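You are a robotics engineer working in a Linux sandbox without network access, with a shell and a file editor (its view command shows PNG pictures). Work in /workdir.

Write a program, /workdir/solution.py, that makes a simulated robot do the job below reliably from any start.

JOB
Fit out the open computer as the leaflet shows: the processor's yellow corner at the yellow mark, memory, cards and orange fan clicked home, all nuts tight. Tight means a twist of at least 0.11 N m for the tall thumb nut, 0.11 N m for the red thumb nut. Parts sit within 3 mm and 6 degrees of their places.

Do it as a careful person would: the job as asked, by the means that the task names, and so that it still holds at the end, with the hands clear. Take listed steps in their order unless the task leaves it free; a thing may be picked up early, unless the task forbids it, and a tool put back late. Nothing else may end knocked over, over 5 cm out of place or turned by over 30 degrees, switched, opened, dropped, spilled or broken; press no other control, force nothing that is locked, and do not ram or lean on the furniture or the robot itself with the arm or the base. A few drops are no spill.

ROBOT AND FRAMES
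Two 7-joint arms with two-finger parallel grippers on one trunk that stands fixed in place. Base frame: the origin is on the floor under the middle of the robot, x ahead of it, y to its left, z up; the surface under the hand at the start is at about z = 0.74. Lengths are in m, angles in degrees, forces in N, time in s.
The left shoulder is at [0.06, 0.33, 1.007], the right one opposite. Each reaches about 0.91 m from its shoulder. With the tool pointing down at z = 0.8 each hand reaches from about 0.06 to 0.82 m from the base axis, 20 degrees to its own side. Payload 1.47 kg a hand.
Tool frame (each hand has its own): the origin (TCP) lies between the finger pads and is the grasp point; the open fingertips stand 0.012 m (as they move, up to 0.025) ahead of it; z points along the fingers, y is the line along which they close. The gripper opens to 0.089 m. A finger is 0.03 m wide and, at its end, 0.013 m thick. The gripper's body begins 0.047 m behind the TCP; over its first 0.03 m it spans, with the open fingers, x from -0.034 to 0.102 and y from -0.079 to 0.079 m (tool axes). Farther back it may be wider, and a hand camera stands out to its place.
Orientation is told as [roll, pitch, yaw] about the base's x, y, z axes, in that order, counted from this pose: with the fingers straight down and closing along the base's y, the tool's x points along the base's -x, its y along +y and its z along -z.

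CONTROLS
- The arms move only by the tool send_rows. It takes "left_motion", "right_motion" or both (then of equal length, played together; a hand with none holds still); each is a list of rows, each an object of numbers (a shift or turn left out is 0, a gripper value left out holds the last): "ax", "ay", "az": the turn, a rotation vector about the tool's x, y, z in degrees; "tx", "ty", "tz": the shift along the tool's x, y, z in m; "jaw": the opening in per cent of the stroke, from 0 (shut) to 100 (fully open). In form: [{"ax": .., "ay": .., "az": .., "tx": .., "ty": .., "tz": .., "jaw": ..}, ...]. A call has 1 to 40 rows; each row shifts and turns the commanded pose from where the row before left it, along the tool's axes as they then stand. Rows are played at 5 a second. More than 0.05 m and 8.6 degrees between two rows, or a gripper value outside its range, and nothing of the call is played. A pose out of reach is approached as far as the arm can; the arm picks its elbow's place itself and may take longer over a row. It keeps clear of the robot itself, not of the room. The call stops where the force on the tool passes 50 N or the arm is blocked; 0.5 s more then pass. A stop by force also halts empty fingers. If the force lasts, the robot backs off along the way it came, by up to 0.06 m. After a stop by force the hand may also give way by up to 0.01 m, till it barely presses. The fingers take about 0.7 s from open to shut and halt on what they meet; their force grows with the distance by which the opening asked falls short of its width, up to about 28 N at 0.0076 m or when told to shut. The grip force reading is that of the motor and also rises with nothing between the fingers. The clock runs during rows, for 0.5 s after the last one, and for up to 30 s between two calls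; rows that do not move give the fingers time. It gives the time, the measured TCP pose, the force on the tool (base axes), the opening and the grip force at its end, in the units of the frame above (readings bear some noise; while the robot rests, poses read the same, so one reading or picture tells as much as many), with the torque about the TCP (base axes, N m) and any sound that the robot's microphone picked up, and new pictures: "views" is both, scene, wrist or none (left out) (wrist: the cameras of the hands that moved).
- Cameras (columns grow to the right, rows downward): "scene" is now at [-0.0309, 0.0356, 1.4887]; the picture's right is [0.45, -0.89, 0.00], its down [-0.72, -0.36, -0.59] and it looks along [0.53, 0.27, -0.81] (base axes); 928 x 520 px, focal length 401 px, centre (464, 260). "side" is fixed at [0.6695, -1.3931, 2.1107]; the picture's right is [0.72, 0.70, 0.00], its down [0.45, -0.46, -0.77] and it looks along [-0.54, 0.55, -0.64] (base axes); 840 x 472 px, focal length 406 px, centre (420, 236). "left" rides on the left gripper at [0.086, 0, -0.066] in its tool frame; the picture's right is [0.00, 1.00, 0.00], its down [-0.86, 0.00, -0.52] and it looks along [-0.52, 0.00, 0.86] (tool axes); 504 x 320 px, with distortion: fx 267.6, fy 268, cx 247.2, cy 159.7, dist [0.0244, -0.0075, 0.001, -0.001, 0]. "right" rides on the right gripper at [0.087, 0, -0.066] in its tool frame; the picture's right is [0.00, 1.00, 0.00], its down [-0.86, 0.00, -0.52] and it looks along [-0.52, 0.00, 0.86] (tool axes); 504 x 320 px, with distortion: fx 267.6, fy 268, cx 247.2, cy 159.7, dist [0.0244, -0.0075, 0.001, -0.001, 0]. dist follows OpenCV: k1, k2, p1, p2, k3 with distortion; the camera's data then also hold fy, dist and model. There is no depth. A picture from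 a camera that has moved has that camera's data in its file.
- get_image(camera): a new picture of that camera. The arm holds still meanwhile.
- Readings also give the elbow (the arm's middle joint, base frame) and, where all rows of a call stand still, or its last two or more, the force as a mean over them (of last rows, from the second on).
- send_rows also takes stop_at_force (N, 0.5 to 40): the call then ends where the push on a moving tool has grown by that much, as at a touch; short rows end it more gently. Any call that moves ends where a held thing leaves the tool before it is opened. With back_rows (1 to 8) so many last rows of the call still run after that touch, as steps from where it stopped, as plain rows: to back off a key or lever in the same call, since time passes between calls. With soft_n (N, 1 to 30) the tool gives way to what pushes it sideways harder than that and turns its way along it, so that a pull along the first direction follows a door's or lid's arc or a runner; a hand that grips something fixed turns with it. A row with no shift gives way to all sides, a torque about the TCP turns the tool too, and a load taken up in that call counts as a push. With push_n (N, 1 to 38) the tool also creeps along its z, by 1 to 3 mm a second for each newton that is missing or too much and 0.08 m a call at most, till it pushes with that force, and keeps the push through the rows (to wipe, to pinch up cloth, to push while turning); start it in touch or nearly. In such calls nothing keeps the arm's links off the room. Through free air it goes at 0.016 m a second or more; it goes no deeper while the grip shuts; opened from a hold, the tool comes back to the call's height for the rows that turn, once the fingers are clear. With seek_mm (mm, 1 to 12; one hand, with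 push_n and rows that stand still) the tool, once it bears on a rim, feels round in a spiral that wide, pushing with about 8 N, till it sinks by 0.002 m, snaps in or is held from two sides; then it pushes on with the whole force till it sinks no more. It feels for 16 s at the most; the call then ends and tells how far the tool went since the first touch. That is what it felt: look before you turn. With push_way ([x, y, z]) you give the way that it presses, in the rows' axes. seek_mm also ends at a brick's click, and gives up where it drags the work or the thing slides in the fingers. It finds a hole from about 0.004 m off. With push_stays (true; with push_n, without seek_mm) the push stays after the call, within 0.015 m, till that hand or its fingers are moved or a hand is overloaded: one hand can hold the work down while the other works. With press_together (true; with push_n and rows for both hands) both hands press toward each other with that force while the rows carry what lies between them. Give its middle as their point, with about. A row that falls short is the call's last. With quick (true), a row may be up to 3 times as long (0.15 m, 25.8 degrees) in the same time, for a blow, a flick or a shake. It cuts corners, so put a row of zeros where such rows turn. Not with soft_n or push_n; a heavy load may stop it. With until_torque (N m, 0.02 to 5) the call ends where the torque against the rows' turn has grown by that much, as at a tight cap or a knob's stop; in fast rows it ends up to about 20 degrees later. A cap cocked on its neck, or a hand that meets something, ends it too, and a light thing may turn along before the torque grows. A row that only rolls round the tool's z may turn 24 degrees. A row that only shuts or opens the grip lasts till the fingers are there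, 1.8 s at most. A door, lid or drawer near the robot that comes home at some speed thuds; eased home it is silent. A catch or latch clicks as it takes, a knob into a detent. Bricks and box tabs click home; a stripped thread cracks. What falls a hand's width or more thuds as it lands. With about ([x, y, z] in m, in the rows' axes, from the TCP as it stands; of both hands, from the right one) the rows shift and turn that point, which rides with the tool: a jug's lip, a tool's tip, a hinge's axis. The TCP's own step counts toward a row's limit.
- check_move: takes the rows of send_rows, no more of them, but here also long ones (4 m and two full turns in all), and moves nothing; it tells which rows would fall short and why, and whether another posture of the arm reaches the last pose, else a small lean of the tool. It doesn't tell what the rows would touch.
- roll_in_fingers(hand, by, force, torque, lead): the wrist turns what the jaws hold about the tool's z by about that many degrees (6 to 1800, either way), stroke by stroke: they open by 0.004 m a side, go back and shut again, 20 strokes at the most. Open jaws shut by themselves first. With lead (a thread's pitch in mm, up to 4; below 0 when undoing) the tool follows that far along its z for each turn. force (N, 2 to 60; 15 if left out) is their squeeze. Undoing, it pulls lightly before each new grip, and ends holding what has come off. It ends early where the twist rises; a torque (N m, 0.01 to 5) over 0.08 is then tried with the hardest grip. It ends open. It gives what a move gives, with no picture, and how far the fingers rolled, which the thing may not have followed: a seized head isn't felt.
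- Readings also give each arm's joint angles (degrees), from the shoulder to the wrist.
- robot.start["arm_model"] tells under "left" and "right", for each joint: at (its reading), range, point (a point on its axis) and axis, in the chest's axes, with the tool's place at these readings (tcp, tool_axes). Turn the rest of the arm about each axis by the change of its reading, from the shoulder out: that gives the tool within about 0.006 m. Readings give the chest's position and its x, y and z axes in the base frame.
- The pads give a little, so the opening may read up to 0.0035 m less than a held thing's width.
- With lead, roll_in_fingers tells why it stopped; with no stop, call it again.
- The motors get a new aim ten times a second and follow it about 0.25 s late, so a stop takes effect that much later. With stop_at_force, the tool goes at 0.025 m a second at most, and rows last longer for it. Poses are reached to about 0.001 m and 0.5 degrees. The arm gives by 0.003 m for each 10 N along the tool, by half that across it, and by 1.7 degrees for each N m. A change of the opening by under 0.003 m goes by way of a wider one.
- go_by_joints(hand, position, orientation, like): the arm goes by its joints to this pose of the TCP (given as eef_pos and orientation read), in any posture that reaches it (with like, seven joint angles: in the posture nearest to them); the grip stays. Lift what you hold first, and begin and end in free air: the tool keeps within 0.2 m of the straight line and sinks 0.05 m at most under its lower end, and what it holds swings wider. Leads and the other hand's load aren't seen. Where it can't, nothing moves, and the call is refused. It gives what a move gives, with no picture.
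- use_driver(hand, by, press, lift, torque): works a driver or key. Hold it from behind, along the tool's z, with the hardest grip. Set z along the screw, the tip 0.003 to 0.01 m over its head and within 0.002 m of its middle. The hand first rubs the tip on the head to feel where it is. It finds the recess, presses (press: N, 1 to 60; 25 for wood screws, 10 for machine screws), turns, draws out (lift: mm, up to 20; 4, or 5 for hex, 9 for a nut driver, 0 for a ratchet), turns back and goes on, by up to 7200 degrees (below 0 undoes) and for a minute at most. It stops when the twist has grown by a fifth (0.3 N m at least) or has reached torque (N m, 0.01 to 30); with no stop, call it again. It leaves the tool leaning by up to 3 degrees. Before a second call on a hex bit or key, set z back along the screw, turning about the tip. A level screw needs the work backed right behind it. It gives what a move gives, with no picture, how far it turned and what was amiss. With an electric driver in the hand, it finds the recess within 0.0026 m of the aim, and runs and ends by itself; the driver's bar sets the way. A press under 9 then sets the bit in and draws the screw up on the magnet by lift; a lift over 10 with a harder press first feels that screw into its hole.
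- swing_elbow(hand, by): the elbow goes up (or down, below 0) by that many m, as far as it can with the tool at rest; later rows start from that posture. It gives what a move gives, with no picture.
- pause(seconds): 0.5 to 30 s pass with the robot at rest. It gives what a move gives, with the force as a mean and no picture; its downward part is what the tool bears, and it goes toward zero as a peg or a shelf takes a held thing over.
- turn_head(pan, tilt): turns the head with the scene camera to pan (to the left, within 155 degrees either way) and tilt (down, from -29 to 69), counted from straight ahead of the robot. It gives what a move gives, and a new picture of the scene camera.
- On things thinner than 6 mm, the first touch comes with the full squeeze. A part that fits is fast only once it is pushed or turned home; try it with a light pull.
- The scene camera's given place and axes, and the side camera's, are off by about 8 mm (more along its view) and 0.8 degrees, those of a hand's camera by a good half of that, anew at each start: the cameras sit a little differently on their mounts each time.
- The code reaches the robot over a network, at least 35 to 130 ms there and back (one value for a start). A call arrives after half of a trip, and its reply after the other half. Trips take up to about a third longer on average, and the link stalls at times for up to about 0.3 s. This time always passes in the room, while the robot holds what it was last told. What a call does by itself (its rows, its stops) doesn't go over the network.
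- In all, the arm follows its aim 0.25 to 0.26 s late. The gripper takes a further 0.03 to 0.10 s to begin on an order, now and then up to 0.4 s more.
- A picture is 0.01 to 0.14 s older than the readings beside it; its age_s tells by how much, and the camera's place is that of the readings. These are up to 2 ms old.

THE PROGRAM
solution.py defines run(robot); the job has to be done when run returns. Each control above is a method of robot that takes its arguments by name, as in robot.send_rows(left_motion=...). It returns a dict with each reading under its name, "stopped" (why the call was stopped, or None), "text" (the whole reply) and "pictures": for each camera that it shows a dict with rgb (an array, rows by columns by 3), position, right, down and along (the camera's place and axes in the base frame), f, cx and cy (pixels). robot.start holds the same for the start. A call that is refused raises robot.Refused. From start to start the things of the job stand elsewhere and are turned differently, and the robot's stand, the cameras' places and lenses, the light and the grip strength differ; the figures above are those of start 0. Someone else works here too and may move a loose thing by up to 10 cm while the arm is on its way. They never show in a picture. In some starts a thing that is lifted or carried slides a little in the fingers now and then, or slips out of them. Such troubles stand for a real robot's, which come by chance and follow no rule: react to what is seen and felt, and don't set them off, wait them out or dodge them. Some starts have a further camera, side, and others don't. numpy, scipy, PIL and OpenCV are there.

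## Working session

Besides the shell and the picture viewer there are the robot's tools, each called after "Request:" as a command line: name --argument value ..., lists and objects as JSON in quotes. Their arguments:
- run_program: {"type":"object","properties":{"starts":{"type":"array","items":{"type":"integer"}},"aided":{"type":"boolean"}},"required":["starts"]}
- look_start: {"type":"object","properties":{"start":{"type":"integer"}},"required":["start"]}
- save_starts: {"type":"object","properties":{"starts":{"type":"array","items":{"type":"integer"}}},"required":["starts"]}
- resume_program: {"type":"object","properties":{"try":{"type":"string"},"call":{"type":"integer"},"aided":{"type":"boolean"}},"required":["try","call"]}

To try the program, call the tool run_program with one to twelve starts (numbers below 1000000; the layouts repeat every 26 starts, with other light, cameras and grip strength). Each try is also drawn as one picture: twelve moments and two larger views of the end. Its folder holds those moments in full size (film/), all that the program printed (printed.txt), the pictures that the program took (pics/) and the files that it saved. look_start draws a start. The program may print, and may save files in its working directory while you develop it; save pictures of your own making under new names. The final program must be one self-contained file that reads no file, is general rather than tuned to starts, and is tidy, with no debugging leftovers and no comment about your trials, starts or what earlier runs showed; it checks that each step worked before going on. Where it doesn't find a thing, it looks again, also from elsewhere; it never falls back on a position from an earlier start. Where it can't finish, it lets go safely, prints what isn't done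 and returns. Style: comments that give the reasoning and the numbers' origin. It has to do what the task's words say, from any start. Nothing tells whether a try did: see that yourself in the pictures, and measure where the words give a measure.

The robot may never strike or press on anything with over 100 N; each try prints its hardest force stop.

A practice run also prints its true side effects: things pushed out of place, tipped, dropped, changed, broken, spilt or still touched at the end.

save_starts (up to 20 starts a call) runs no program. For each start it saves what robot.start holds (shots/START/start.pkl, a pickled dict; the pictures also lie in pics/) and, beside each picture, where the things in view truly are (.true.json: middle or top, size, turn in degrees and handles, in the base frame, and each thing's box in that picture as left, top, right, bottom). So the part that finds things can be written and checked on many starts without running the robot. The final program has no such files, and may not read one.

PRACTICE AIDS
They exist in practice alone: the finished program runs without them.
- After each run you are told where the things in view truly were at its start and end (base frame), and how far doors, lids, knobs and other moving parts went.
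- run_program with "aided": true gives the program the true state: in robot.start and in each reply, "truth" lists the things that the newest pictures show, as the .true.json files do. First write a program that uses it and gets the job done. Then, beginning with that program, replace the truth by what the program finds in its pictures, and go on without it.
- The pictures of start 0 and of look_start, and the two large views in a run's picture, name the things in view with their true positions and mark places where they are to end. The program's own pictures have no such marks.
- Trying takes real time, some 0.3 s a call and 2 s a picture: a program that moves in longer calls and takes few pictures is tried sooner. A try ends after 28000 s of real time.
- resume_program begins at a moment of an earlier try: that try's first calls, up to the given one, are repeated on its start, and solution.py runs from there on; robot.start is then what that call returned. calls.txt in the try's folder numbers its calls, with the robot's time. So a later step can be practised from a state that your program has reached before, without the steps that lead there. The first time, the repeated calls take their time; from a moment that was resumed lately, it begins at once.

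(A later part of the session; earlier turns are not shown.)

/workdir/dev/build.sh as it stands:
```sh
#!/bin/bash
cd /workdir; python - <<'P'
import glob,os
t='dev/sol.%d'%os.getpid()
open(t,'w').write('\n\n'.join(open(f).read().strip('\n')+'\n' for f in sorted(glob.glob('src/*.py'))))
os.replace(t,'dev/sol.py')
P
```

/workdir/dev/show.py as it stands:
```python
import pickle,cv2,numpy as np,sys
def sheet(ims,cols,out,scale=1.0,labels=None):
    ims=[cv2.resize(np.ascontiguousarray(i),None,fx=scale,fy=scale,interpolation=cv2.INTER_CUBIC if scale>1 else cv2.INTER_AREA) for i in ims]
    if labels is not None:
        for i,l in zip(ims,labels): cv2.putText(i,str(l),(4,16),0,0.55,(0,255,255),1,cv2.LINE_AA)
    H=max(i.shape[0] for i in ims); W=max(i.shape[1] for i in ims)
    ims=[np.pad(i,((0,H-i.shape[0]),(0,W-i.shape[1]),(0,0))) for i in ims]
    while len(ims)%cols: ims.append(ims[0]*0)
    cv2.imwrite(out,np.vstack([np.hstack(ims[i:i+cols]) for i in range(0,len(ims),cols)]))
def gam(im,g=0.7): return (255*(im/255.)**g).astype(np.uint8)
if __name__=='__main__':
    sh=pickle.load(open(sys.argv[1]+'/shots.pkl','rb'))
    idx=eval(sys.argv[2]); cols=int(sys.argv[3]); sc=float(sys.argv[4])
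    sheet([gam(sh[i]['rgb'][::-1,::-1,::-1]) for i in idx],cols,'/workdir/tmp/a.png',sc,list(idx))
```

```bash
cd /workdir && cat src/80* dev/hooks.py dev/mode_full.py dev/mk.sh dev/lg.sh dev/rp.py
```

```text
# -------------------------------------------------------------------- working
NEAR = 45  # the last look at a part is taken this far back from the grip
TOUCH = 4  # N; the least push that the noise of the force reading does not fake
TIGHT = 0.16  # N m; the task asks for 0.11
PITCH = 0.8  # mm a turn, for both kinds of nut


class Worker:
    """Takes the parts home, one step of the leaflet after the other."""

    def __init__(self, robot):
        self.bench = Bench(robot)
        self.eyes = Eyes(self.bench)
        self.in_the_way = None  # a part that is only being moved aside

    def opening(self, tool, width, thing):
        """As wide as the things round about allow, for the gripper at this pose."""
        fixed = self.bench.obstacles(thing)
        room = {spare: gaps(tool[None], width + 2 * spare - 6, fixed)[0] for spare in (8, 6, 4.5, 3)}
        return width + 2 * max(room, key=lambda spare: min(room[spare], 3, room[3] - 0.2))

    def close_in(self, hand, thing, grip):
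        """Bring the open fingers round the thing, with two looks on the way; returns whether they touched."""
        bench, views = self.bench, []
        goal = planned = bench.place(thing) @ grip['T']
        hand.jaw(grip['width'] + 9 if thing.hand else self.opening(goal, grip['width'], thing))
        gate = goal @ pose(-APART * Z) if thing.hand else bench.gate(hand, goal @ pose(-(NEAR + 20) * Z), -goal[:3, 2])
        bench.travel(hand, gate, goal, alone=not thing.hand)
        for _ in range(2):
            views.append(self.eyes.look(hand))
            self.eyes.locate(thing, views)
            goal = bench.place(thing) @ grip['T']
            if norm((goal - planned)[:3, 3]) > 8 or norm(turn_of(inverse(goal) @ planned)) > 8:
                thing.sure = False
                raise Mishap(f'the {thing.model.name} stands otherwise than it did')
            near = goal @ pose(-NEAR * Z)
            if norm((near - hand.aim)[:3, 3]) > 1.2 and hand.slide(near, TOUCH):
                thing.sure = False
                raise Mishap(f'the hand met something on its way to the {thing.model.name}')
        # A thin part that lies flat has something right under it, which the fingertips can feel for.
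        deeper = (5 if np.abs(thing.T[2, :3]).max() > 0.998 else 1.5) * (grip['thin'] and not thing.hand)
        touched = hand.slide(goal @ pose(deeper * Z), TOUCH, step=2.5)
        if touched and (inverse(goal) @ hand.tool)[2, 3] < -4.5:
            thing.sure = False
            raise Mishap(f'the fingers met something before they were round the {thing.model.name}')
        return touched

    def take(self, hand, thing, grip):
        """Grip a thing that lies somewhere or that the other hand holds, and see how it sits in the fingers."""
        bench, giver = self.bench, thing.hand
        thing.failed.append((hand, grip))
        touched = self.close_in(hand, thing, grip)
        opening = hand.width
        if touched and grip['thin']:  # the tips stay down on what bears the part while they shut
            hand.send([{}, {}, {'jaw': 0}, {}, {}, {}, {}], **hand.pushing(3, hand.aim[:3, 2]))
        else:
            hand.jaw(0)
        # The pads give by up to 3.5 mm, and on the processor they end on its lid, which is 5 mm narrower.
        if not -3.5 - 3.5 * (thing.model is PROCESSOR) < hand.width - grip['width'] < 3:
            thing.sure = False
            hand.jaw(opening)
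            raise Mishap(f'the fingers did not shut on the {thing.model.name} as they should')
        T = inverse(grip['T'])
        T = shifted(T, (inverse(hand.tool) @ bench.place(thing) - T)[:3, 3] * (1, 0, 1))
        if giver:
            giver.load = None
        hand.hold(thing, grip, T)
        if giver:
            giver.jaw(giver.width + 7)
        bench.rise(giver or hand)
        self.eyes.locate(thing, [self.eyes.look(hand)])
        thing.failed.pop()

    def release(self, hand):
        """Let go and back off; returns the thing and a view of it."""
        thing = hand.let_go()
        hand.jaw(self.opening(hand.tool, hand.width, thing))
        thing.sure = False
        if hand.slide(hand.aim @ pose(-NEAR * Z), 8, step=5):
            raise Mishap(f'the fingers caught on something as they left the {thing.model.name}')
        return thing, self.eyes.look(hand)

    def put_down(self, hand, part):
        bench, thing = self.bench, hand.load
        goal = part @ inverse(thing.T)
        bench.travel(hand, bench.gate(hand, goal, Z), goal)
        self.eyes.locate(thing, [self.eyes.look(hand)])
        goal = part @ inverse(thing.T)
        if hand.slide(shifted(goal, 14 * Z), TOUCH) or hand.slide(shifted(goal, -4 * Z), TOUCH, 1.5) and hand.tool[2, 3] > goal[2, 3] + 7:
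            raise Mishap(f'the {thing.model.name} met something on its way down')
        thing, view = self.release(hand)
        thing.T = at_rest(thing)
        bench.rise(hand)
        self.eyes.locate(thing, [view, self.eyes.look(hand)])
        thing.sure = True

    def insert(self, hand, home):
        """Put the load into its place, given in the case's frame."""
        bench, thing = self.bench, hand.load
        kind, views = KINDS[thing.model], []
        if kind.round:  # a nut is turned back first, so that the wrist has room to start it
            joints, strain = hand.arm.postures((bench.case.T @ home @ inverse(thing.T))[None])
            home = home @ spin(Z, hand.arm.roll_sign * joints[0, strain.argmin(), 6] + 120)

        def goal(height):
            return shifted(bench.case.T @ home @ inverse(thing.T), height * Z)

        def seated():
            height = (hand.tool - goal(0))[2, 3]
            return hand.heard('snap') if kind.clicks else height < (kind.depth + 2.5 if kind.round else kind.fall + 4)

        bench.travel(hand, bench.gate(hand, goal(kind.depth + 25), Z), goal(0))
        for height in (12, 6):
            views.append(self.eyes.look(hand))
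            self.eyes.locate(thing, views[-1:])
            self.eyes.locate(bench.case, views, DRIFT)
            if hand.slide(goal(kind.depth + height), TOUCH):
                raise Mishap(f'the {thing.model.name} met something above its place')
        hand.slide(goal(-1.5), TOUCH, step=1 + kind.depth / 25)
        if not (kind.clicks and seated()):
            hand.send([{}] * 8, soft_n=2, **hand.pushing(kind.push))
        if not seated():
            hand.send([{}] * 3, seek_mm=4, **hand.pushing(kind.push))
        if not seated():
            raise Mishap(f'the {thing.model.name} did not go in')
        if kind.round:
            self.start_nut(hand)
        thing, view = self.release(hand)
        bench.rise(hand)
        views = [view, self.eyes.look(hand)]
        self.eyes.locate(bench.case, views, DRIFT)
        thing.T = bench.case.T @ home @ pose((kind.depth - 1) * kind.round * Z)
        self.eyes.locate(thing, views, SEATED)
        thing.sure = self.is_home(thing, home)

    def start_nut(self, hand):
        """Give the nut its first turns without letting go; a light pull then shows whether it has caught."""
        nut = hand.load
        path = hand.aim @ nut.T @ spin(Z, np.linspace(0, -240, 31)[1:]) @ inverse(nut.T)
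        hand.follow(path, **hand.pushing(3))
        height = hand.tool[2, 3]
        hand.send([{}] * 6, **hand.pushing(3, Z))
        if hand.tool[2, 3] > height + 3.5:
            raise Mishap(f'the {nut.model.name} did not catch its thread')

    def screw(self, nut, turns=12):
        """Run a started nut down by so many turns, or until it is tight; returns whether it is."""
        bench, hand = self.bench, self.bench.left
        grips = KINDS[nut.model].grips
        grips = grips[grips['T'][:, 2, 2] < -0.999]
        nut.T = levelled(nut)
        grip = grips[np.abs(hand.arm.postures(nut.T @ grips['T'])[0][:, 0, 6]).argmin()]
        self.close_in(hand, nut, grip)
        for _ in range(int(turns / 2.5)):
            hand.call('roll_in_fingers', hand=hand.name, by=900, force=20, torque=TIGHT, lead=PITCH)
            if hand.heard('hold nothing'):
                raise Mishap(f'the {nut.model.name} is not between the fingers')
            if tight := hand.heard('rose to the torque'):
                break
            # The tool drifts by a mm or two in each call: back onto the nut's axis, as it is now rolled.
            nut.T = shifted(nut.T, -2.5 * PITCH * Z)
            goal = frame(-Z, unit(hand.tool[:3, 1] * (1, 1, 0)), (nut.T @ grip['T'])[:3, 3])
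            hand.go(goal, hand.joints)
        bench.rise(hand)
        self.eyes.locate(nut, [self.eyes.look(hand)], np.array([0.3, 0.3, 2, 0.1, 0.1, 0.1]))
        nut.seat = inverse(bench.case.T) @ nut.T
        return tight

    def miss(self, thing, home):
        """How far a part is from its place, in mm (case axes) and in degrees."""
        kind = KINDS[thing.model]
        errors = inverse(self.bench.case.T @ home @ kind.turns) @ thing.T
        turn = angle(errors[0, :3, 2], Z) if kind.round else norm(turn_of(errors)).min()
        return (inverse(self.bench.case.T) @ thing.T - home)[:3, 3], turn

    def is_home(self, thing, home):
        """The task allows 3 mm and 6 degrees; the processor must lie flat, or the heat sink will not."""
        shift, turn = self.miss(thing, home)
        if KINDS[thing.model].round:
            return norm(shift[:2]) < 2.5 and -3 < shift[2] < 8 and turn < 8
        return norm(shift) < 2.5 and turn < 5 and (thing.model is not PROCESSOR or turn < 3 and shift[2] < 1.3)

    def press(self, hand, thing, home):
        """With shut fingertips, press a part that is nearly home down and toward its place."""
        bench, kind = self.bench, KINDS[thing.model]
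        top = apply(thing.T, thing.model.skin[thing.model.normal[:, 2] > 0.9]).mean(0)
        tools = shifted(spin(Z, range(0, 360, 30)) @ DOWN, top + fingertip(0) * Z)
        grips = np.array([(T, 0, 0, False) for T in inverse(thing.T) @ tools], GRIP)
        goal = tools[ease(thing.T, grips, bench.obstacles(thing), [hand])[0].argmin()]
        hand.jaw(0)
        bench.travel(hand, bench.gate(hand, goal, Z), goal)
        thing.sure = False
        hand.slide(shifted(goal, 12 * Z), TOUCH)
        hand.slide(shifted(goal, -3 * Z), TOUCH, 1.5)
        toward = -bench.case.T[:3, :2] @ self.miss(thing, home)[0][:2]
        hand.follow(shifted(np.tile(hand.aim, (8, 1, 1)), np.outer(np.linspace(0, 1, 8), toward + unit(toward))), **hand.pushing(kind.push))
        bench.rise(hand)

    def carry_on(self, hand, plan):
        """Do the cheapest thing with the part in the hand."""
        bench, thing = self.bench, hand.load
        if thing.model is not plan.model or thing is self.in_the_way:
            cost, part = Plan(bench, thing.model, dict(STEPS)[thing.model]).spot(hand, aside=True)
            self.in_the_way = None
        else:
            inserts = plan.insert_costs(grip_of(hand))[bench.hands.index(hand), :, 0]
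            cost, part = plan.spot(hand) if inserts.min() > plan.regrip.min() else (np.inf, None)
            if min(inserts.min(), cost) > plan.hand_over + 4:
                plan.allow_handover()
                price, meeting, grip = plan.meeting(hand)
                if price < min(inserts.min(), cost):
                    plan.hand_over += 8  # so that it is not passed to and fro
                    goal = meeting @ inverse(thing.T)
                    bench.travel(hand, goal, goal @ pose(-APART * Z))
                    return self.take(bench.other(hand), thing, grip)
                cost, part = plan.spot(hand)
            if inserts.min() < cost:
                return self.insert(hand, plan.home @ plan.kind.turns[inserts.argmin()])
        if part is None:
            cost, part = plan.spot(hand, aside=True)
        if part is None:
            raise Mishap(f'there is no place to put the {thing.model.name}')
        self.put_down(hand, part)

    def fetch(self, plan):
        """Take the part of the planned kind that is easiest to get, or else what lies in its way."""
        bench = self.bench
        things = [t for t in bench.things if t.model is plan.model and t.seat is None]
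        found = [t for t in things if t.T is not None]
        if not found:
            return self.eyes.inspect(bench.left, things[0])
        picks = [(*plan.pick(t), t) for t in found]
        if min(pick[0] for pick in picks) > plan.hand_over + 4:
            plan.allow_handover()
            picks = [(*plan.pick(t), t) for t in found]
        cost, hand, grip, thing = min(picks, key=lambda pick: pick[0] + 20 * len(self.lying_on(pick[3])))
        if not thing.sure:
            return self.eyes.inspect(bench.left, thing)
        others = self.lying_on(thing)
        if not others and cost > plan.hand_over + 20:
            loose = [t for t in bench.known if t.model.loose and t.seat is None and t is not thing]
            others = [t for t in loose if norm((t.T - thing.T)[:3, 3]) < 220 and plan.pick(thing, t)[0] < cost - 12]
        for other in others:
            if not other.sure:
                return self.eyes.inspect(bench.left, other)
            price, helper, hold = Plan(bench, other.model, dict(STEPS)[other.model]).pick(other, aside=True)
            if np.isfinite(price):
                self.in_the_way = other
                return self.take(helper, other, hold)
        if not np.isfinite(cost):
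            thing.sure = False
            raise Mishap(f'there is no way to grip the {thing.model.name}')
        self.take(hand, thing, grip)

    def lying_on(self, thing):
        """The loose things that it would carry along if it were lifted."""
        return [t for t in self.bench.known if t.model.loose and t.seat is None and t is not thing and clearance(
            thing.model.solids, shifted(thing.T, 5 * Z), t.model.solids.at(t.T), 100 * Z)[0] < -2.5]

    def recover(self):
        """Get both hands up; a load that will not come along is left where it is."""
        for hand in sorted(self.bench.hands, key=lambda h: h.load is not None):
            try:
                self.bench.rise(hand)
            except Mishap:
                if hand.load:
                    hand.let_go().sure = False
                    hand.jaw(hand.width + 6)
                hand.slide(self.bench.gate(hand, hand.aim, Z), 25)

    def fit_part(self, model, home):
        """Look, plan, act and check until a part of this model is in that place; returns the part."""
        bench, pressed, self.in_the_way = self.bench, 0, None
        plan = Plan(bench, model, home)
        for _ in range(30):
            try:
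                holder = next((hand for hand in bench.hands if hand.load), None)
                there = next((t for t in bench.known if t.model is model and t.seat is None and not t.hand
                              and norm(self.miss(t, home)[0]) < 9 and self.miss(t, home)[1] < 15), None)
                if not bench.case.sure:
                    self.eyes.inspect(holder or bench.left, bench.case)
                    bench.carry_seated()
                elif holder:
                    self.carry_on(holder, plan)
                elif there and not there.sure:
                    self.eyes.inspect(bench.left, there)
                elif there and self.is_home(there, home):
                    there.seat = inverse(bench.case.T) @ there.T
                    return there
                elif there and pressed < 2 and not plan.kind.round:
                    pressed += 1
                    self.press(bench.left, there, home)
                else:
                    pressed = 0
                    self.fetch(plan)
            except Mishap as mishap:
                print(f'{model.name}: {mishap}')
                self.recover()
        raise Mishap(f'the {model.name} could not be put in')

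    def tighten(self, nut, turns=12):
        for _ in range(4):
            try:
                if self.screw(nut, turns) or turns < 12:
                    return
            except Mishap as mishap:
                print(f'{nut.model.name}: {mishap}')
                self.recover()
        raise Mishap(f'a {nut.model.name} is not tight')

    def work(self):
        self.eyes.survey()
        nuts = []
        for model, home in STEPS:
            thing = self.fit_part(model, home)
            # One nut alone would tilt what it holds: the first of a pair stops short of tight,
            # and both are tried again once the second is down.
            if KINDS[model].round and not nuts:
                self.tighten(thing, 5)
                nuts = [thing]
            elif KINDS[model].round:
                for nut in (thing, nuts.pop(), thing):
                    self.tighten(nut)
            print(f'{model.name}: in place')


def run(robot):
    worker = Worker(robot)
    try:
        worker.work()
    except Mishap as mishap:
        print(f'Not finished: {mishap}.')


# ======================================================== development hooks (not in the final program)
import os, pickle, time, traceback, builtins
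np.set_printoptions(precision=1, suppress=True, linewidth=200)
_ST = int(os.getcwd().rsplit('start', 1)[1].split('_')[0])
_LOG, _REC = open('log.txt', 'w'), open('rec.pkl', 'wb')
class _G: t = 0; calls = 0; truth = []; views = 0; depth = 0; met = []; bench = None; short = []; side = None
def _log(*a): builtins.print(f'{_G.t:6.1f} c{time.process_time():4.0f} #{_G.calls:<4}' + '  ' * _G.depth, *a, file=_LOG, flush=True)
def _rec(*a): pickle.dump(a, _REC); _REC.flush()
def print(s):
    _log('PRINT', s)
    if 'in place' not in s: _G.short.append(f'{_G.t:.0f} {s}')
def _arr(s): return s.T, s.half, s.kind, s.paint
def _state():
    b = _G.bench
    return dict(things=[(t.model.name, t.T, t.hand and t.hand.name, t.seat, t.sure, t.last) for t in b.things], x=b.x, y=b.y, room=_arr(b.room),
                mounts={h.name: h.mount.copy() for h in b.hands}, gains={h.name: h.gain.copy() for h in b.hands}, calls=_G.calls, t=_G.t,
                hands={h.name: (h.aim, h.grip, MOUNT) for h in b.hands}, readings={k: v for k, v in b.left.readings.items() if k not in ('pictures', 'truth')})
def _versus(t):
    if t.T is None: return 'LOST'
    T = _G.bench.place(t); n = 'open computer case' if t.model is CASE else t.model.name
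    c = [l for l in _G.truth if l['name'] == n]; tilt = angle(T[:3, 2], Z); yaw = np.degrees(np.arctan2(T[1, 0], T[0, 0]))
    if not c: return f'at {T[:3, 3]} yaw {yaw:.0f} tilt {tilt:.0f}'
    l = min(c, key=lambda l: norm(np.array(l['centre']) * 1e3 - T[:3, 3]))
    d = T[:3, 3] - np.array(l['centre']) * 1e3 + (47 * Z if t.model is CASE else 0)
    return f"err {d} yaw {yaw:.0f}/{l['yaw']:.0f} tilt {tilt:.0f}/{l['tilt']}" + (' BAD' if norm(d) > 3.2 else '')
class _Robot:
    def __init__(s, r): s.r, s.start, s.Refused = r, r.start, r.Refused
    def __getattr__(s, name):
        def call(**a):
            try: out = getattr(s.r, name)(**a)
            except s.Refused as e:
                _G.calls += 1; _log('REFUSED', name, str(e)[:200]); raise
            _G.calls += 1
            if name == 'get_image':
                _G.truth = out.get('truth') or []; return out
            t0, _G.t = _G.t, out['time_s']
            h = a.get('hand') or ('left' if 'left_motion' in a else 'right'); rows = a.get(h + '_motion', [])
            what = ' '.join(f'{k}={v}' for k, v in a.items() if k in ('stop_at_force', 'push_n', 'seek_mm', 'soft_n', 'by', 'torque'))
            d = np.sum([[r.get(k, 0) for k in ('tx', 'ty', 'tz')] for r in rows], 0) * 1e3 if rows else ''
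            jaw = [round(r['jaw'] * .89, 1) for r in rows if 'jaw' in r] or ''
            text = [x for x in out['text'].split('\n') if not x.startswith(('left joints', 'right joints', 'left_', 'right_', 'time_s', 'chest', 'head', 'truth', 'It is shown'))]
            _log('.', name[:2], h[0], len(rows) or '', d, jaw, what, '->', np.array(out[h + '_eef_pos']) * 1e3, np.array(out[h + '_orientation']), 'F', np.array(out[h + '_force']),
                 f"w{out[h + '_width'] * 1e3:.1f} dt{_G.t - t0:.1f}", 'STOP' if out['stopped'] else '', ' | '.join(text)[:260])
            return out
        return call
def _wrap(cls, name, before=None, after=None):
    f = getattr(cls, name)
    def g(self, *a, **k):
        if before: before(*a)
        _G.depth += 1
        try: out = f(self, *a, **k)
        finally: _G.depth -= 1
        if after: after(out, *a)
        return out
    setattr(cls, name, g)
_fit = fit
def fit(*a, **k):
    out = _fit(*a, **k); _G.met.append(out); return out
_search = search
def search(model, *a):
    found, like, met = out = _search(model, *a)
    _log('search', model.name, f'like {like:.2f} met {met:.2f} gap {gap_of(found, _G.bench.known):.0f}', _versus(found)); return out
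def _looked(v, hand):
    v.id = _G.views; _G.views += 1
    _rec('view', v.id, dict(hand=hand.name, tools={h.name: T.copy() for h, T in v.tools.items()}, grippers=_arr(v.grippers), focal=v.focal, centre=v.centre,
                            png=cv2.imencode('.png', v.rgb, [cv2.IMWRITE_PNG_COMPRESSION, 1])[1], truth=_G.truth, calls=_G.calls))
    _log('view', v.id, hand.name)
_ix = lambda t: _G.bench.things.index(t)
_tilt = lambda T: f'{angle(T[:3, 2], -Z):.0f}'
def _pre_locate(t, views, spread=STILL): _G.met = []; _rec('locate', _ix(t), [v.id for v in views], spread, _state()); _G.T0 = t.T
_wrap(Eyes, 'look', None, _looked)
_locate = Eyes.locate
def _loc(self, t, views, *a):
    _pre_locate(t, views, *a)
    try: _locate(self, t, views, *a)
    finally: _log('locate', t.model.name, 'held' if t.hand else '', [v.id for v in views], 'met', [round(float(m[0]), 2) for m in _G.met], 'moved', (t.T - _G.T0)[:3, 3], turn_of(t.T @ inverse(_G.T0)), _versus(t))
Eyes.locate = _loc
_wrap(Eyes, 'identify', lambda views, wanted, near=None: (_rec('identify', [_ix(t) for t in wanted], [v.id for v in views], near, _state()), _log('identify', [v.id for v in views], near)))
_wrap(Eyes, 'inspect', lambda h, t: (_rec('inspect', _ix(t), _G.views, None, _state()), _log('INSPECT', t.model.name)), lambda out, h, t: _log('inspected', t.model.name, t.sure, _versus(t)))
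_wrap(Eyes, 'survey', None, lambda out: _rec('surveyed', _state()))
def _act(s): _G.short.append(s); _log(s.upper()); _rec('act', s, _state())
_wrap(Worker, 'take', lambda h, t, g: (_act(('>' if t.hand else t.model.name[:4] + ':') + h.name[0].upper() + _tilt(_G.bench.place(t) @ g['T'])), _log('grip', g['T'][:3, 1:].T.ravel(), g['width'])))
_wrap(Worker, 'put_down', lambda h, p: _act('v' + _tilt(p @ inverse(h.load.T))))
_wrap(Worker, 'insert', lambda h, p: _act('i' + _tilt(_G.bench.case.T @ p @ inverse(h.load.T))))
_wrap(Worker, 'press', lambda *a: _act('press'))
_wrap(Worker, 'screw', lambda *a: _act('s'))
_wrap(Worker, 'recover', lambda *a: _log('RECOVER'))
_wrap(Worker, 'fit_part', lambda m, h: (_log('=====', m.name), _rec('step', m.name, _state())))
_wrap(Worker, 'is_home', None, lambda out, t, home: _log('is_home', out, *_G.worker.miss(t, home)))
_init = Worker.__init__
def _winit(self, robot): _init(self, robot); _G.bench, _G.worker = self.bench, self
Worker.__init__ = _winit
_run = run
def run(robot):
    robot = _Robot(robot)
    try: dev_run(robot)
    except Exception: _log(traceback.format_exc()); _G.short.append('EXC ' + ' | '.join(traceback.format_exc().strip().split('\n')[-4:])[-300:])
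    if _G.bench: _rec('end', _state())
    builtins.print(f't {_G.t:.0f} cpu {time.process_time():.0f} views {_G.views}', ' '.join(_G.short)[:900])
def dev_run(robot): _run(robot)
_fp = Worker.fit_part
def _fit_part(self, model, home):
    try: return _fp(self, model, home)
    except Mishap as m:
        print('FAIL ' + str(m))
        for h in self.bench.hands:
            if h.load: raise
        t = Thing(model); t.skipped = True; return t
Worker.fit_part = _fit_part
_ti = Worker.tighten
def _tighten(self, nut, *a):
    if nut.T is not None:
        try: _ti(self, nut, *a)
        except Mishap as m: print('FAIL ' + str(m))
Worker.tighten = _tighten
#!/bin/bash
# dev/mk.sh [mode file]: solution.py = program + hooks + mode
cd /workdir; dev/build.sh; cat dev/sol.py dev/hooks.py $1 > solution.py; python -m py_compile solution.py
#!/bin/bash
# lg.sh RUN from to [width]: compact log between robot times
awk -v a=$2 -v b=$3 '$1>=a && $1<=b' /workdir/runs/$1/log.txt | grep -v ' view [0-9]\| \. go' | sed -E 's/^ *([0-9]+)\.[0-9] c *[0-9]+ #[0-9]+ +/\1 /; s/stop_at_force=/saf/; s/ +/ /g; s/\[ /[/g; s/ \]/]/g; s/the force on the tool changed by as much as was asked.*/touch/; s/stopped: //; s/(left|right) joints allow[^]]*\]( \| )?//' | cut -c1-${4:-170}
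"""offline replay of recorded tries"""
import sys; sys.path.insert(0,'/workdir/dev')
from fake import *
import glob
def events(run):
    f=open(glob.glob(f'/workdir/runs/{run}*/rec.pkl')[0] if not os.path.exists(f'/workdir/runs/{run}/rec.pkl') else f'/workdir/runs/{run}/rec.pkl','rb'); out=[]
    while True:
        try: out.append(pickle.load(f))
        except (EOFError,pickle.UnpicklingError): return out
class Try:
    def __init__(s,run):
        s.ev=events(run); s.raw={e[1]:e[2] for e in s.ev if e[0]=='view'}
        s.r=Fake(); s.w=Worker(s.r); s.b=s.w.bench; s.eyes=s.w.eyes; s.H=s.r.hands={h.name:h for h in s.b.hands}; s.cache={}
    def find(s,kind): return [e for e in s.ev if e[0]==kind]
    def restore(s,st):
        b=s.b; b.things=[]
        for n,T,h,seat,sure,last in st['things']:
            m=MODELS[n] if n!='table' else Model('table',[box(CLOTH,st['x'],st['y'],(TABLE-25,TABLE))],1,loose=False)
            t=Thing(m,T); t.seat,t.sure,t.last=seat,sure,last; t.hand=h and s.H[h]; b.things.append(t)
        b.case,b.rack=(next(t for t in b.things if t.model is m) for m in (CASE,RACK))
        b.room=Bench(s.r).room; b.set_table(b.things.pop(0))
        b.left.readings.update(st['readings'])
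        for n,h in s.H.items():
            h.mount[:]=st['mounts'][n]; h.gain[:]=st['gains'][n]; h.aim,h.grip,h.nominal=st['hands'][n]; h.mount[:]=MOUNT@inverse(h.nominal)@h.mount; h.load=next((t for t in b.things if t.hand is h),None)
            s.r.cmd[n]=h.aim; s.r.q[n]=h.joints; s.r.w[n]=h.width
        return s
    def view(s,i):
        if i not in s.cache:
            d=s.raw[i]; v=View.__new__(View); v.hand=s.H[d['hand']]; v.tools={s.H[k]:T.copy() for k,T in d['tools'].items()}; v.grippers=Solids(*d['grippers']); v.tools[v.hand]=v.tools[v.hand]@v.hand.nominal@inverse(MOUNT)
            v.mount,v.gain,v.focal,v.centre=v.hand.mount,v.hand.gain,d['focal'],d['centre']; v.rgb=cv2.imdecode(d['png'],1); v.size=np.array(v.rgb.shape[1::-1]); v.truth=d['truth']; v.id=i; s.cache[i]=v
        return s.cache[i]
    def views(s,ids): return [s.view(i) for i in ids]
    def of(s,m): return [t for t in s.b.things if t.model is m]
    def show(s,ids,thing=None,pad=20,scale=3,cols=3,edges=True,out='/workdir/tmp/a.png'):
        sheet(s.crops(ids,thing,pad,scale,edges),cols,out,1,ids)
    def crops(s,ids,thing=None,pad=20,scale=3,edges=True):
        return [overlay(v,s.b.known,scale=scale,crop=thing and crop_of(v,thing,pad),edges=edges) for v in s.views(ids)]
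```

```bash
cd /workdir && cat dev/fake.py dev/off.py | head -150; for s in 295 297 299; do echo == $s; tail -1 runs/019_start$s/log.txt | cut -c1-100; grep -c REFUSED runs/019_start$s/log.txt; done; grep REFUSED runs/019_start*/log.txt | cut -c1-220 | head -12
```

```text
"""kinematic dry run of the worker on saved worlds (no vision)"""
import sys; sys.path.insert(0,'/workdir/dev')
from off import *
import traceback
START=pickle.load(open('/workdir/shots/0/start.pkl','rb')); START['arm_model']=pickle.load(open('/workdir/dev/arm0.pkl','rb'))
class Fake:
    class Refused(Exception): pass
    start=START
    def __init__(s): s.t=0; s.grip=0; s.cmd={}; s.q={}; s.w={}; s.gos=0; s.floor=None
    def reply(s,h,text=''):
        T=s.cmd[h]
        return {h+'_eef_pos':T[:3,3]/1000,h+'_orientation':Rotation.from_matrix((T@DOWN)[:3,:3]).as_euler('xyz',degrees=True),h+'_width':s.w.get(h,89)/1000,h+'_joint angles':s.q[h],'stopped':None,'text':text}
    def go_by_joints(s,hand,position,orientation,like):
        s.t+=np.abs(np.array(like)-s.hands[hand].joints).max()/55+1; s.gos+=1
        s.cmd[hand]=tool_pose(np.array(position)*1e3,orientation); s.q[hand]=np.array(like); return s.reply(hand)
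    def send_rows(s,left_motion=None,right_motion=None,**kw):
        h='left' if left_motion else 'right'; H=s.hands[h]; T=s.cmd.get(h,H.tool); s.q.setdefault(h,H.joints); rows=left_motion or right_motion
        assert len(rows)<=40
        stop=None
        for r in rows:
            t=np.array([r.get(k,0) for k in('tx','ty','tz')])*1e3; a=np.array([r.get(k,0) for k in('ax','ay','az')])
            assert norm(t)<50 and norm(a)<8.6,(t,a)
            T=T@pose(t,a); s.t+=max(0.2,norm(t)/25*('stop_at_force' in kw))
            if 'stop_at_force' in kw and s.floor is not None and (low:=fingers(H.width).at(T).corners()[...,2].min()-s.floor)<0: T=shifted(T,-low*Z); stop='touch'; break
            if 'jaw' in r: s.w[h]=r['jaw']*.89 or s.grip; s.t+=0.5
        s.t+=0.7; s.cmd[h]=T; q,st=H.arm.postures(T[None]); k=np.abs(q[0]-s.q[h])[:,:6].sum(1).argmin()
        if H.arm.excess(T)[0]>4 or (np.abs(q[0,k]-s.q[h]).max()>100 and 'push_n' not in kw): print('   !! rows',h,s.q[h].round(),q[0,k].round(),H.arm.excess(T)[0].round())
        s.q[h]=q[0,k]; return s.reply(h,'snap' if kw.get('push_n',0)>10 else '')|{'stopped':stop}
    def roll_in_fingers(s,hand,**kw): s.t+=56; return s.reply(hand,'rose to the torque')
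def world(st):
    d=pickle.load(open(f'/workdir/tmp/w{st}.pkl','rb')); c=d['table']
    return Thing(Model('table',[box(CLOTH,*np.array([c.min(0),c.max(0)]).T)],1,loose=False),np.eye(4)),[(MODELS[w[0]],w[1]) for w in d['W']]
def dry(st,only=None,verbose=False):
    r=Fake(); w=Worker(r); b=w.bench; r.hands={h.name:h for h in b.hands}; e=w.eyes; out=[]
    def survey():
        table,W=world(st); b.set_table(table)
        for m,T in W:
            t=next((t for t in b.things if t.model is m and t.T is None),None)
            if t and T is not None: t.T=T; freedom(t); t.T=upright(t); t.sure=True
    def look(h): r.t+=1.5
    def inspect(h,t):
        if t.T is None: raise Mishap('missing')
        e.look_at(h,[t.T[:3,3]],230); t.sure=True
    e.survey=survey; e.look=look; e.locate=lambda *a:None; e.inspect=inspect
    def wrap(name,f):
        g=getattr(w,name)
        def h(*a):
            out.append(f(*a))
            if verbose: print(out[-1],round(time.process_time()-t0,1))
            return g(*a)
        setattr(w,name,h)
    tilt=lambda T:f'{angle(T[:3,2],-Z):.0f}'.replace('0','',1) if angle(T[:3,2],-Z)<0.5 else f'{angle(T[:3,2],-Z):.0f}'
    def tk(h,t,g): r.grip=g['width']; r.floor=max(TABLE,lowest(t.model,t.T)) if g['thin'] and not t.hand else None; return ('>' if t.hand else ' '+t.model.name.split()[0][:4]+':')+h.name[0].upper()+tilt(b.place(t)@g['T'])
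    wrap('take',tk); wrap('put_down',lambda h,p:(setattr(r,'floor',None) or 'v')+tilt(p@inverse(h.load.T))); wrap('insert',lambda h,p:(setattr(r,'floor',None) or 'i')+tilt(b.case.T@p@inverse(h.load.T)))
    sol.print=lambda s:out.append('['+s.split(': ')[-1][:40]+']') if 'in place' not in s and s.split(': ')[-1][:40] not in ''.join(out) else None
    t0=time.process_time()
    fp=w.fit_part
    def fit_part(m,home):
        n=len(out)
        try: return fp(m,home)
        except Mishap as e:
            out[n+7:]=[f' FAIL({m.name}) ']
            for h in b.hands:
                if h.load: h.let_go()
            t=next(t for t in b.things if t.model is m and t.seat is None); t.seat=home; b.carry_seated(); return t
    w.fit_part=fit_part
    try: w.work()
    except Mishap as m: out.append(f'FAIL {m}')
    except Exception: out.append(' EXC '+' | '.join(traceback.format_exc().strip().split('\n')[-4:]))
    print(st,f'cpu {time.process_time()-t0:.0f} t {r.t:.0f} go {r.gos}',''.join(out)[:700],flush=True)
    return w
if __name__=='__main__':
    for st in sys.argv[1:]: dry(int(st))
"""offline helpers: load recorded shots as Views"""
import sys,pickle,time; sys.path.insert(0,'/workdir/dev')
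import os; os.system('/workdir/dev/build.sh')
from sol import *
import sol
from show import sheet,gam
np.set_printoptions(precision=2,suppress=True,linewidth=160)
def tool_of(p,o):
    T=pose(np.array(p)*1e3); T[:3,:3]=Rotation.from_euler('xyz',o,degrees=True).as_matrix()@np.diag([-1.,1,-1]); return T
def cam_of(p):
    M=np.array([p['right'],p['down'],p['along']]).T; U,S,V=np.linalg.svd(M); T=pose(np.array(p['position'])*1e3); T[:3,:3]=U@V; return T
def load(run):
    sh=pickle.load(open(f'/workdir/runs/{run}/shots.pkl','rb')); views=[]; mounts={}
    for p in sh:
        l=p.get('last'); h=p['hand']
        if l: tools={k:tool_of(l[k+'_eef_pos'],l[k+'_orientation']) for k in('left','right')}; w={k:l[k+'_width']*1e3 for k in tools}
        else: tools={h:tool_of(p['tcp'],p['ori'])}; w={h:p['width']*1e3}
        if h not in mounts: mounts[h]=inverse(tools[h])@cam_of(p)
        g=[]
        for k in tools:
            g+=[fingers(w[k]).at(tools[k]),PALM.at(tools[k])]+([CAMERA.at(tools[k])] if k!=h else [])
        g=Solids.join(g); g.half=g.half+1
        v=View(p,h,tools,g,mounts[h]); v.tag=p['tag']; v.truth=p['truth'] or []; v.raw=p; views.append(v)
    return views,mounts
MODELS={m.name:m for m in vars(sol).values() if isinstance(m,Model)}
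def truth_list(views):
    out=[]
    for v in views:
        for t in v.truth:
            if not any(o['name']==t['name'] and np.linalg.norm(np.subtract(o['centre'],t['centre']))<0.006 for o in out): out.append(t)
    return out
def from_truth(t):
    n=t['name']; c=np.array(t['centre'])*1e3
    if n=='open computer case': return Thing(CASE,pose((c[0],c[1],740),Z*t['yaw']))
    if n not in MODELS: return None
    return Thing(MODELS[n],pose(c,Z*(t['yaw']+(90 if n=='clamp bar' else 0))))
def overlay(view,things,show=None,scale=2,crop=None,edges=True):
    im=cv2.resize(gam(view.rgb[...,::-1]),None,fx=scale,fy=scale,interpolation=cv2.INTER_CUBIC)
    things=[t for t in things if t.T is not None]
    solids,owner=view.scene(things)
    if edges:
        W,H=view.size*scale
        x0,y0,x1,y1=(0,0,W,H) if crop is None else np.array(crop)*scale
        g=np.stack(np.meshgrid(np.arange(x0,x1),np.arange(y0,y1)),-1); px=((g+0.5)/scale-0.5).reshape(-1,2)
        idx=np.concatenate([cast(view.rays(px[i:i+20000]),solids)[1] for i in range(0,len(px),20000)]).reshape(g.shape[:2])
        e=np.zeros(idx.shape,bool); e[:-1]|=idx[1:]!=idx[:-1]; e[:,:-1]|=idx[:,1:]!=idx[:,:-1]
        e&=(g.sum(-1)//2)%2==0
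        im=im[y0:y1,x0:x1].copy(); im[e]=(255,0,255)
    elif crop is not None:
        x0,y0,x1,y1=np.array(crop)*scale; im=im[y0:y1,x0:x1]
    return np.ascontiguousarray(im[::-1,::-1])
def crop_of(view,thing,pad=12):
    px=view.project(apply(inverse(view.camera)@thing.place(view.tools),thing.model.corners))
    lo=np.clip(px.min(0)-pad,0,view.size-2).astype(int); hi=np.clip(px.max(0)+pad,lo+2,view.size).astype(int)
    return (*lo,*hi)
def prep(st,run='016'):
    views,mounts=load(f'{run}_start{st}')
    for h in mounts:
        vs=[v for v in views if v.hand==h]; g=balance(vs[:3])
        for v in vs: v.gain=g.copy()
    return views,mounts
STS=(0,1,2,4,5,7,10,12,15,17,18,21)
def refine(model,data,rounds=3,reach=3,sig=1.5,refit=None,minw=3):
    """data: list of (thing, views, others); moves the faces of the model's solids"""
    S=model.solids; n=len(S); tot=np.zeros((n,6)); T0=S.T.copy(); h0=S.half.copy()
    for it in range(rounds):
        H=np.zeros((n,6,6)); g=np.zeros((n,6))
        for thing,views,others in data:
            for v in views:
                known=[thing]+[t for t in others if t is not thing and t.T is not None]
                solids,owner=v.scene(known); pts,nr,pa=outline(v,thing,solids,owner)
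                if not len(pts): continue
                T=inverse(v.camera)@thing.place(v.tools); p=apply(T,pts)
                miss,clear=find_edges(v,v.project(p),nr,pa,reach); w=clear/(1+(2*miss/reach)**2)**2
                pull=nr*v.focal/p[:,2:]; pull=np.column_stack([pull,-np.sum(pull*p[:,:2],1)/p[:,2]])@T[:3,:3]
                loc=apply(inverse(S.T),pts)/S.half[:,None]
                for k in range(n):
== 295
2442.7 c 261 #1128 PRINT Not finished: the disk drive could not be put in.
44
== 297
1786.8 c 184 #631  PRINT Not finished: the orange fan could not be put in.
0
== 299
3199.1 c 466 #1604 PRINT power supply: in place
0
runs/019_start295/log.txt:  27.8 c   4 #13     REFUSED go_by_joints it found no way there; nothing moved
runs/019_start295/log.txt:  32.5 c   4 #17     REFUSED go_by_joints it found no way there; nothing moved
runs/019_start295/log.txt:  32.5 c   4 #18     REFUSED go_by_joints it found no way there; nothing moved
runs/019_start295/log.txt:  33.7 c   4 #20     REFUSED go_by_joints it found no way there; nothing moved
runs/019_start295/log.txt:  38.0 c   4 #24     REFUSED go_by_joints it found no way there; nothing moved
runs/019_start295/log.txt:  38.0 c   4 #25     REFUSED go_by_joints it found no way there; nothing moved
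runs/019_start295/log.txt:  39.3 c   4 #27     REFUSED go_by_joints it found no way there; nothing moved
runs/019_start295/log.txt:  44.5 c   4 #31     REFUSED go_by_joints it found no way there; nothing moved
runs/019_start295/log.txt:  44.5 c   4 #32     REFUSED go_by_joints it found no way there; nothing moved
runs/019_start295/log.txt:  46.6 c   4 #34     REFUSED go_by_joints it found no way there; nothing moved
runs/019_start295/log.txt:  51.0 c   4 #38     REFUSED go_by_joints it found no way there; nothing moved
runs/019_start295/log.txt:  51.0 c   4 #39     REFUSED go_by_joints it found no way there; nothing moved
```

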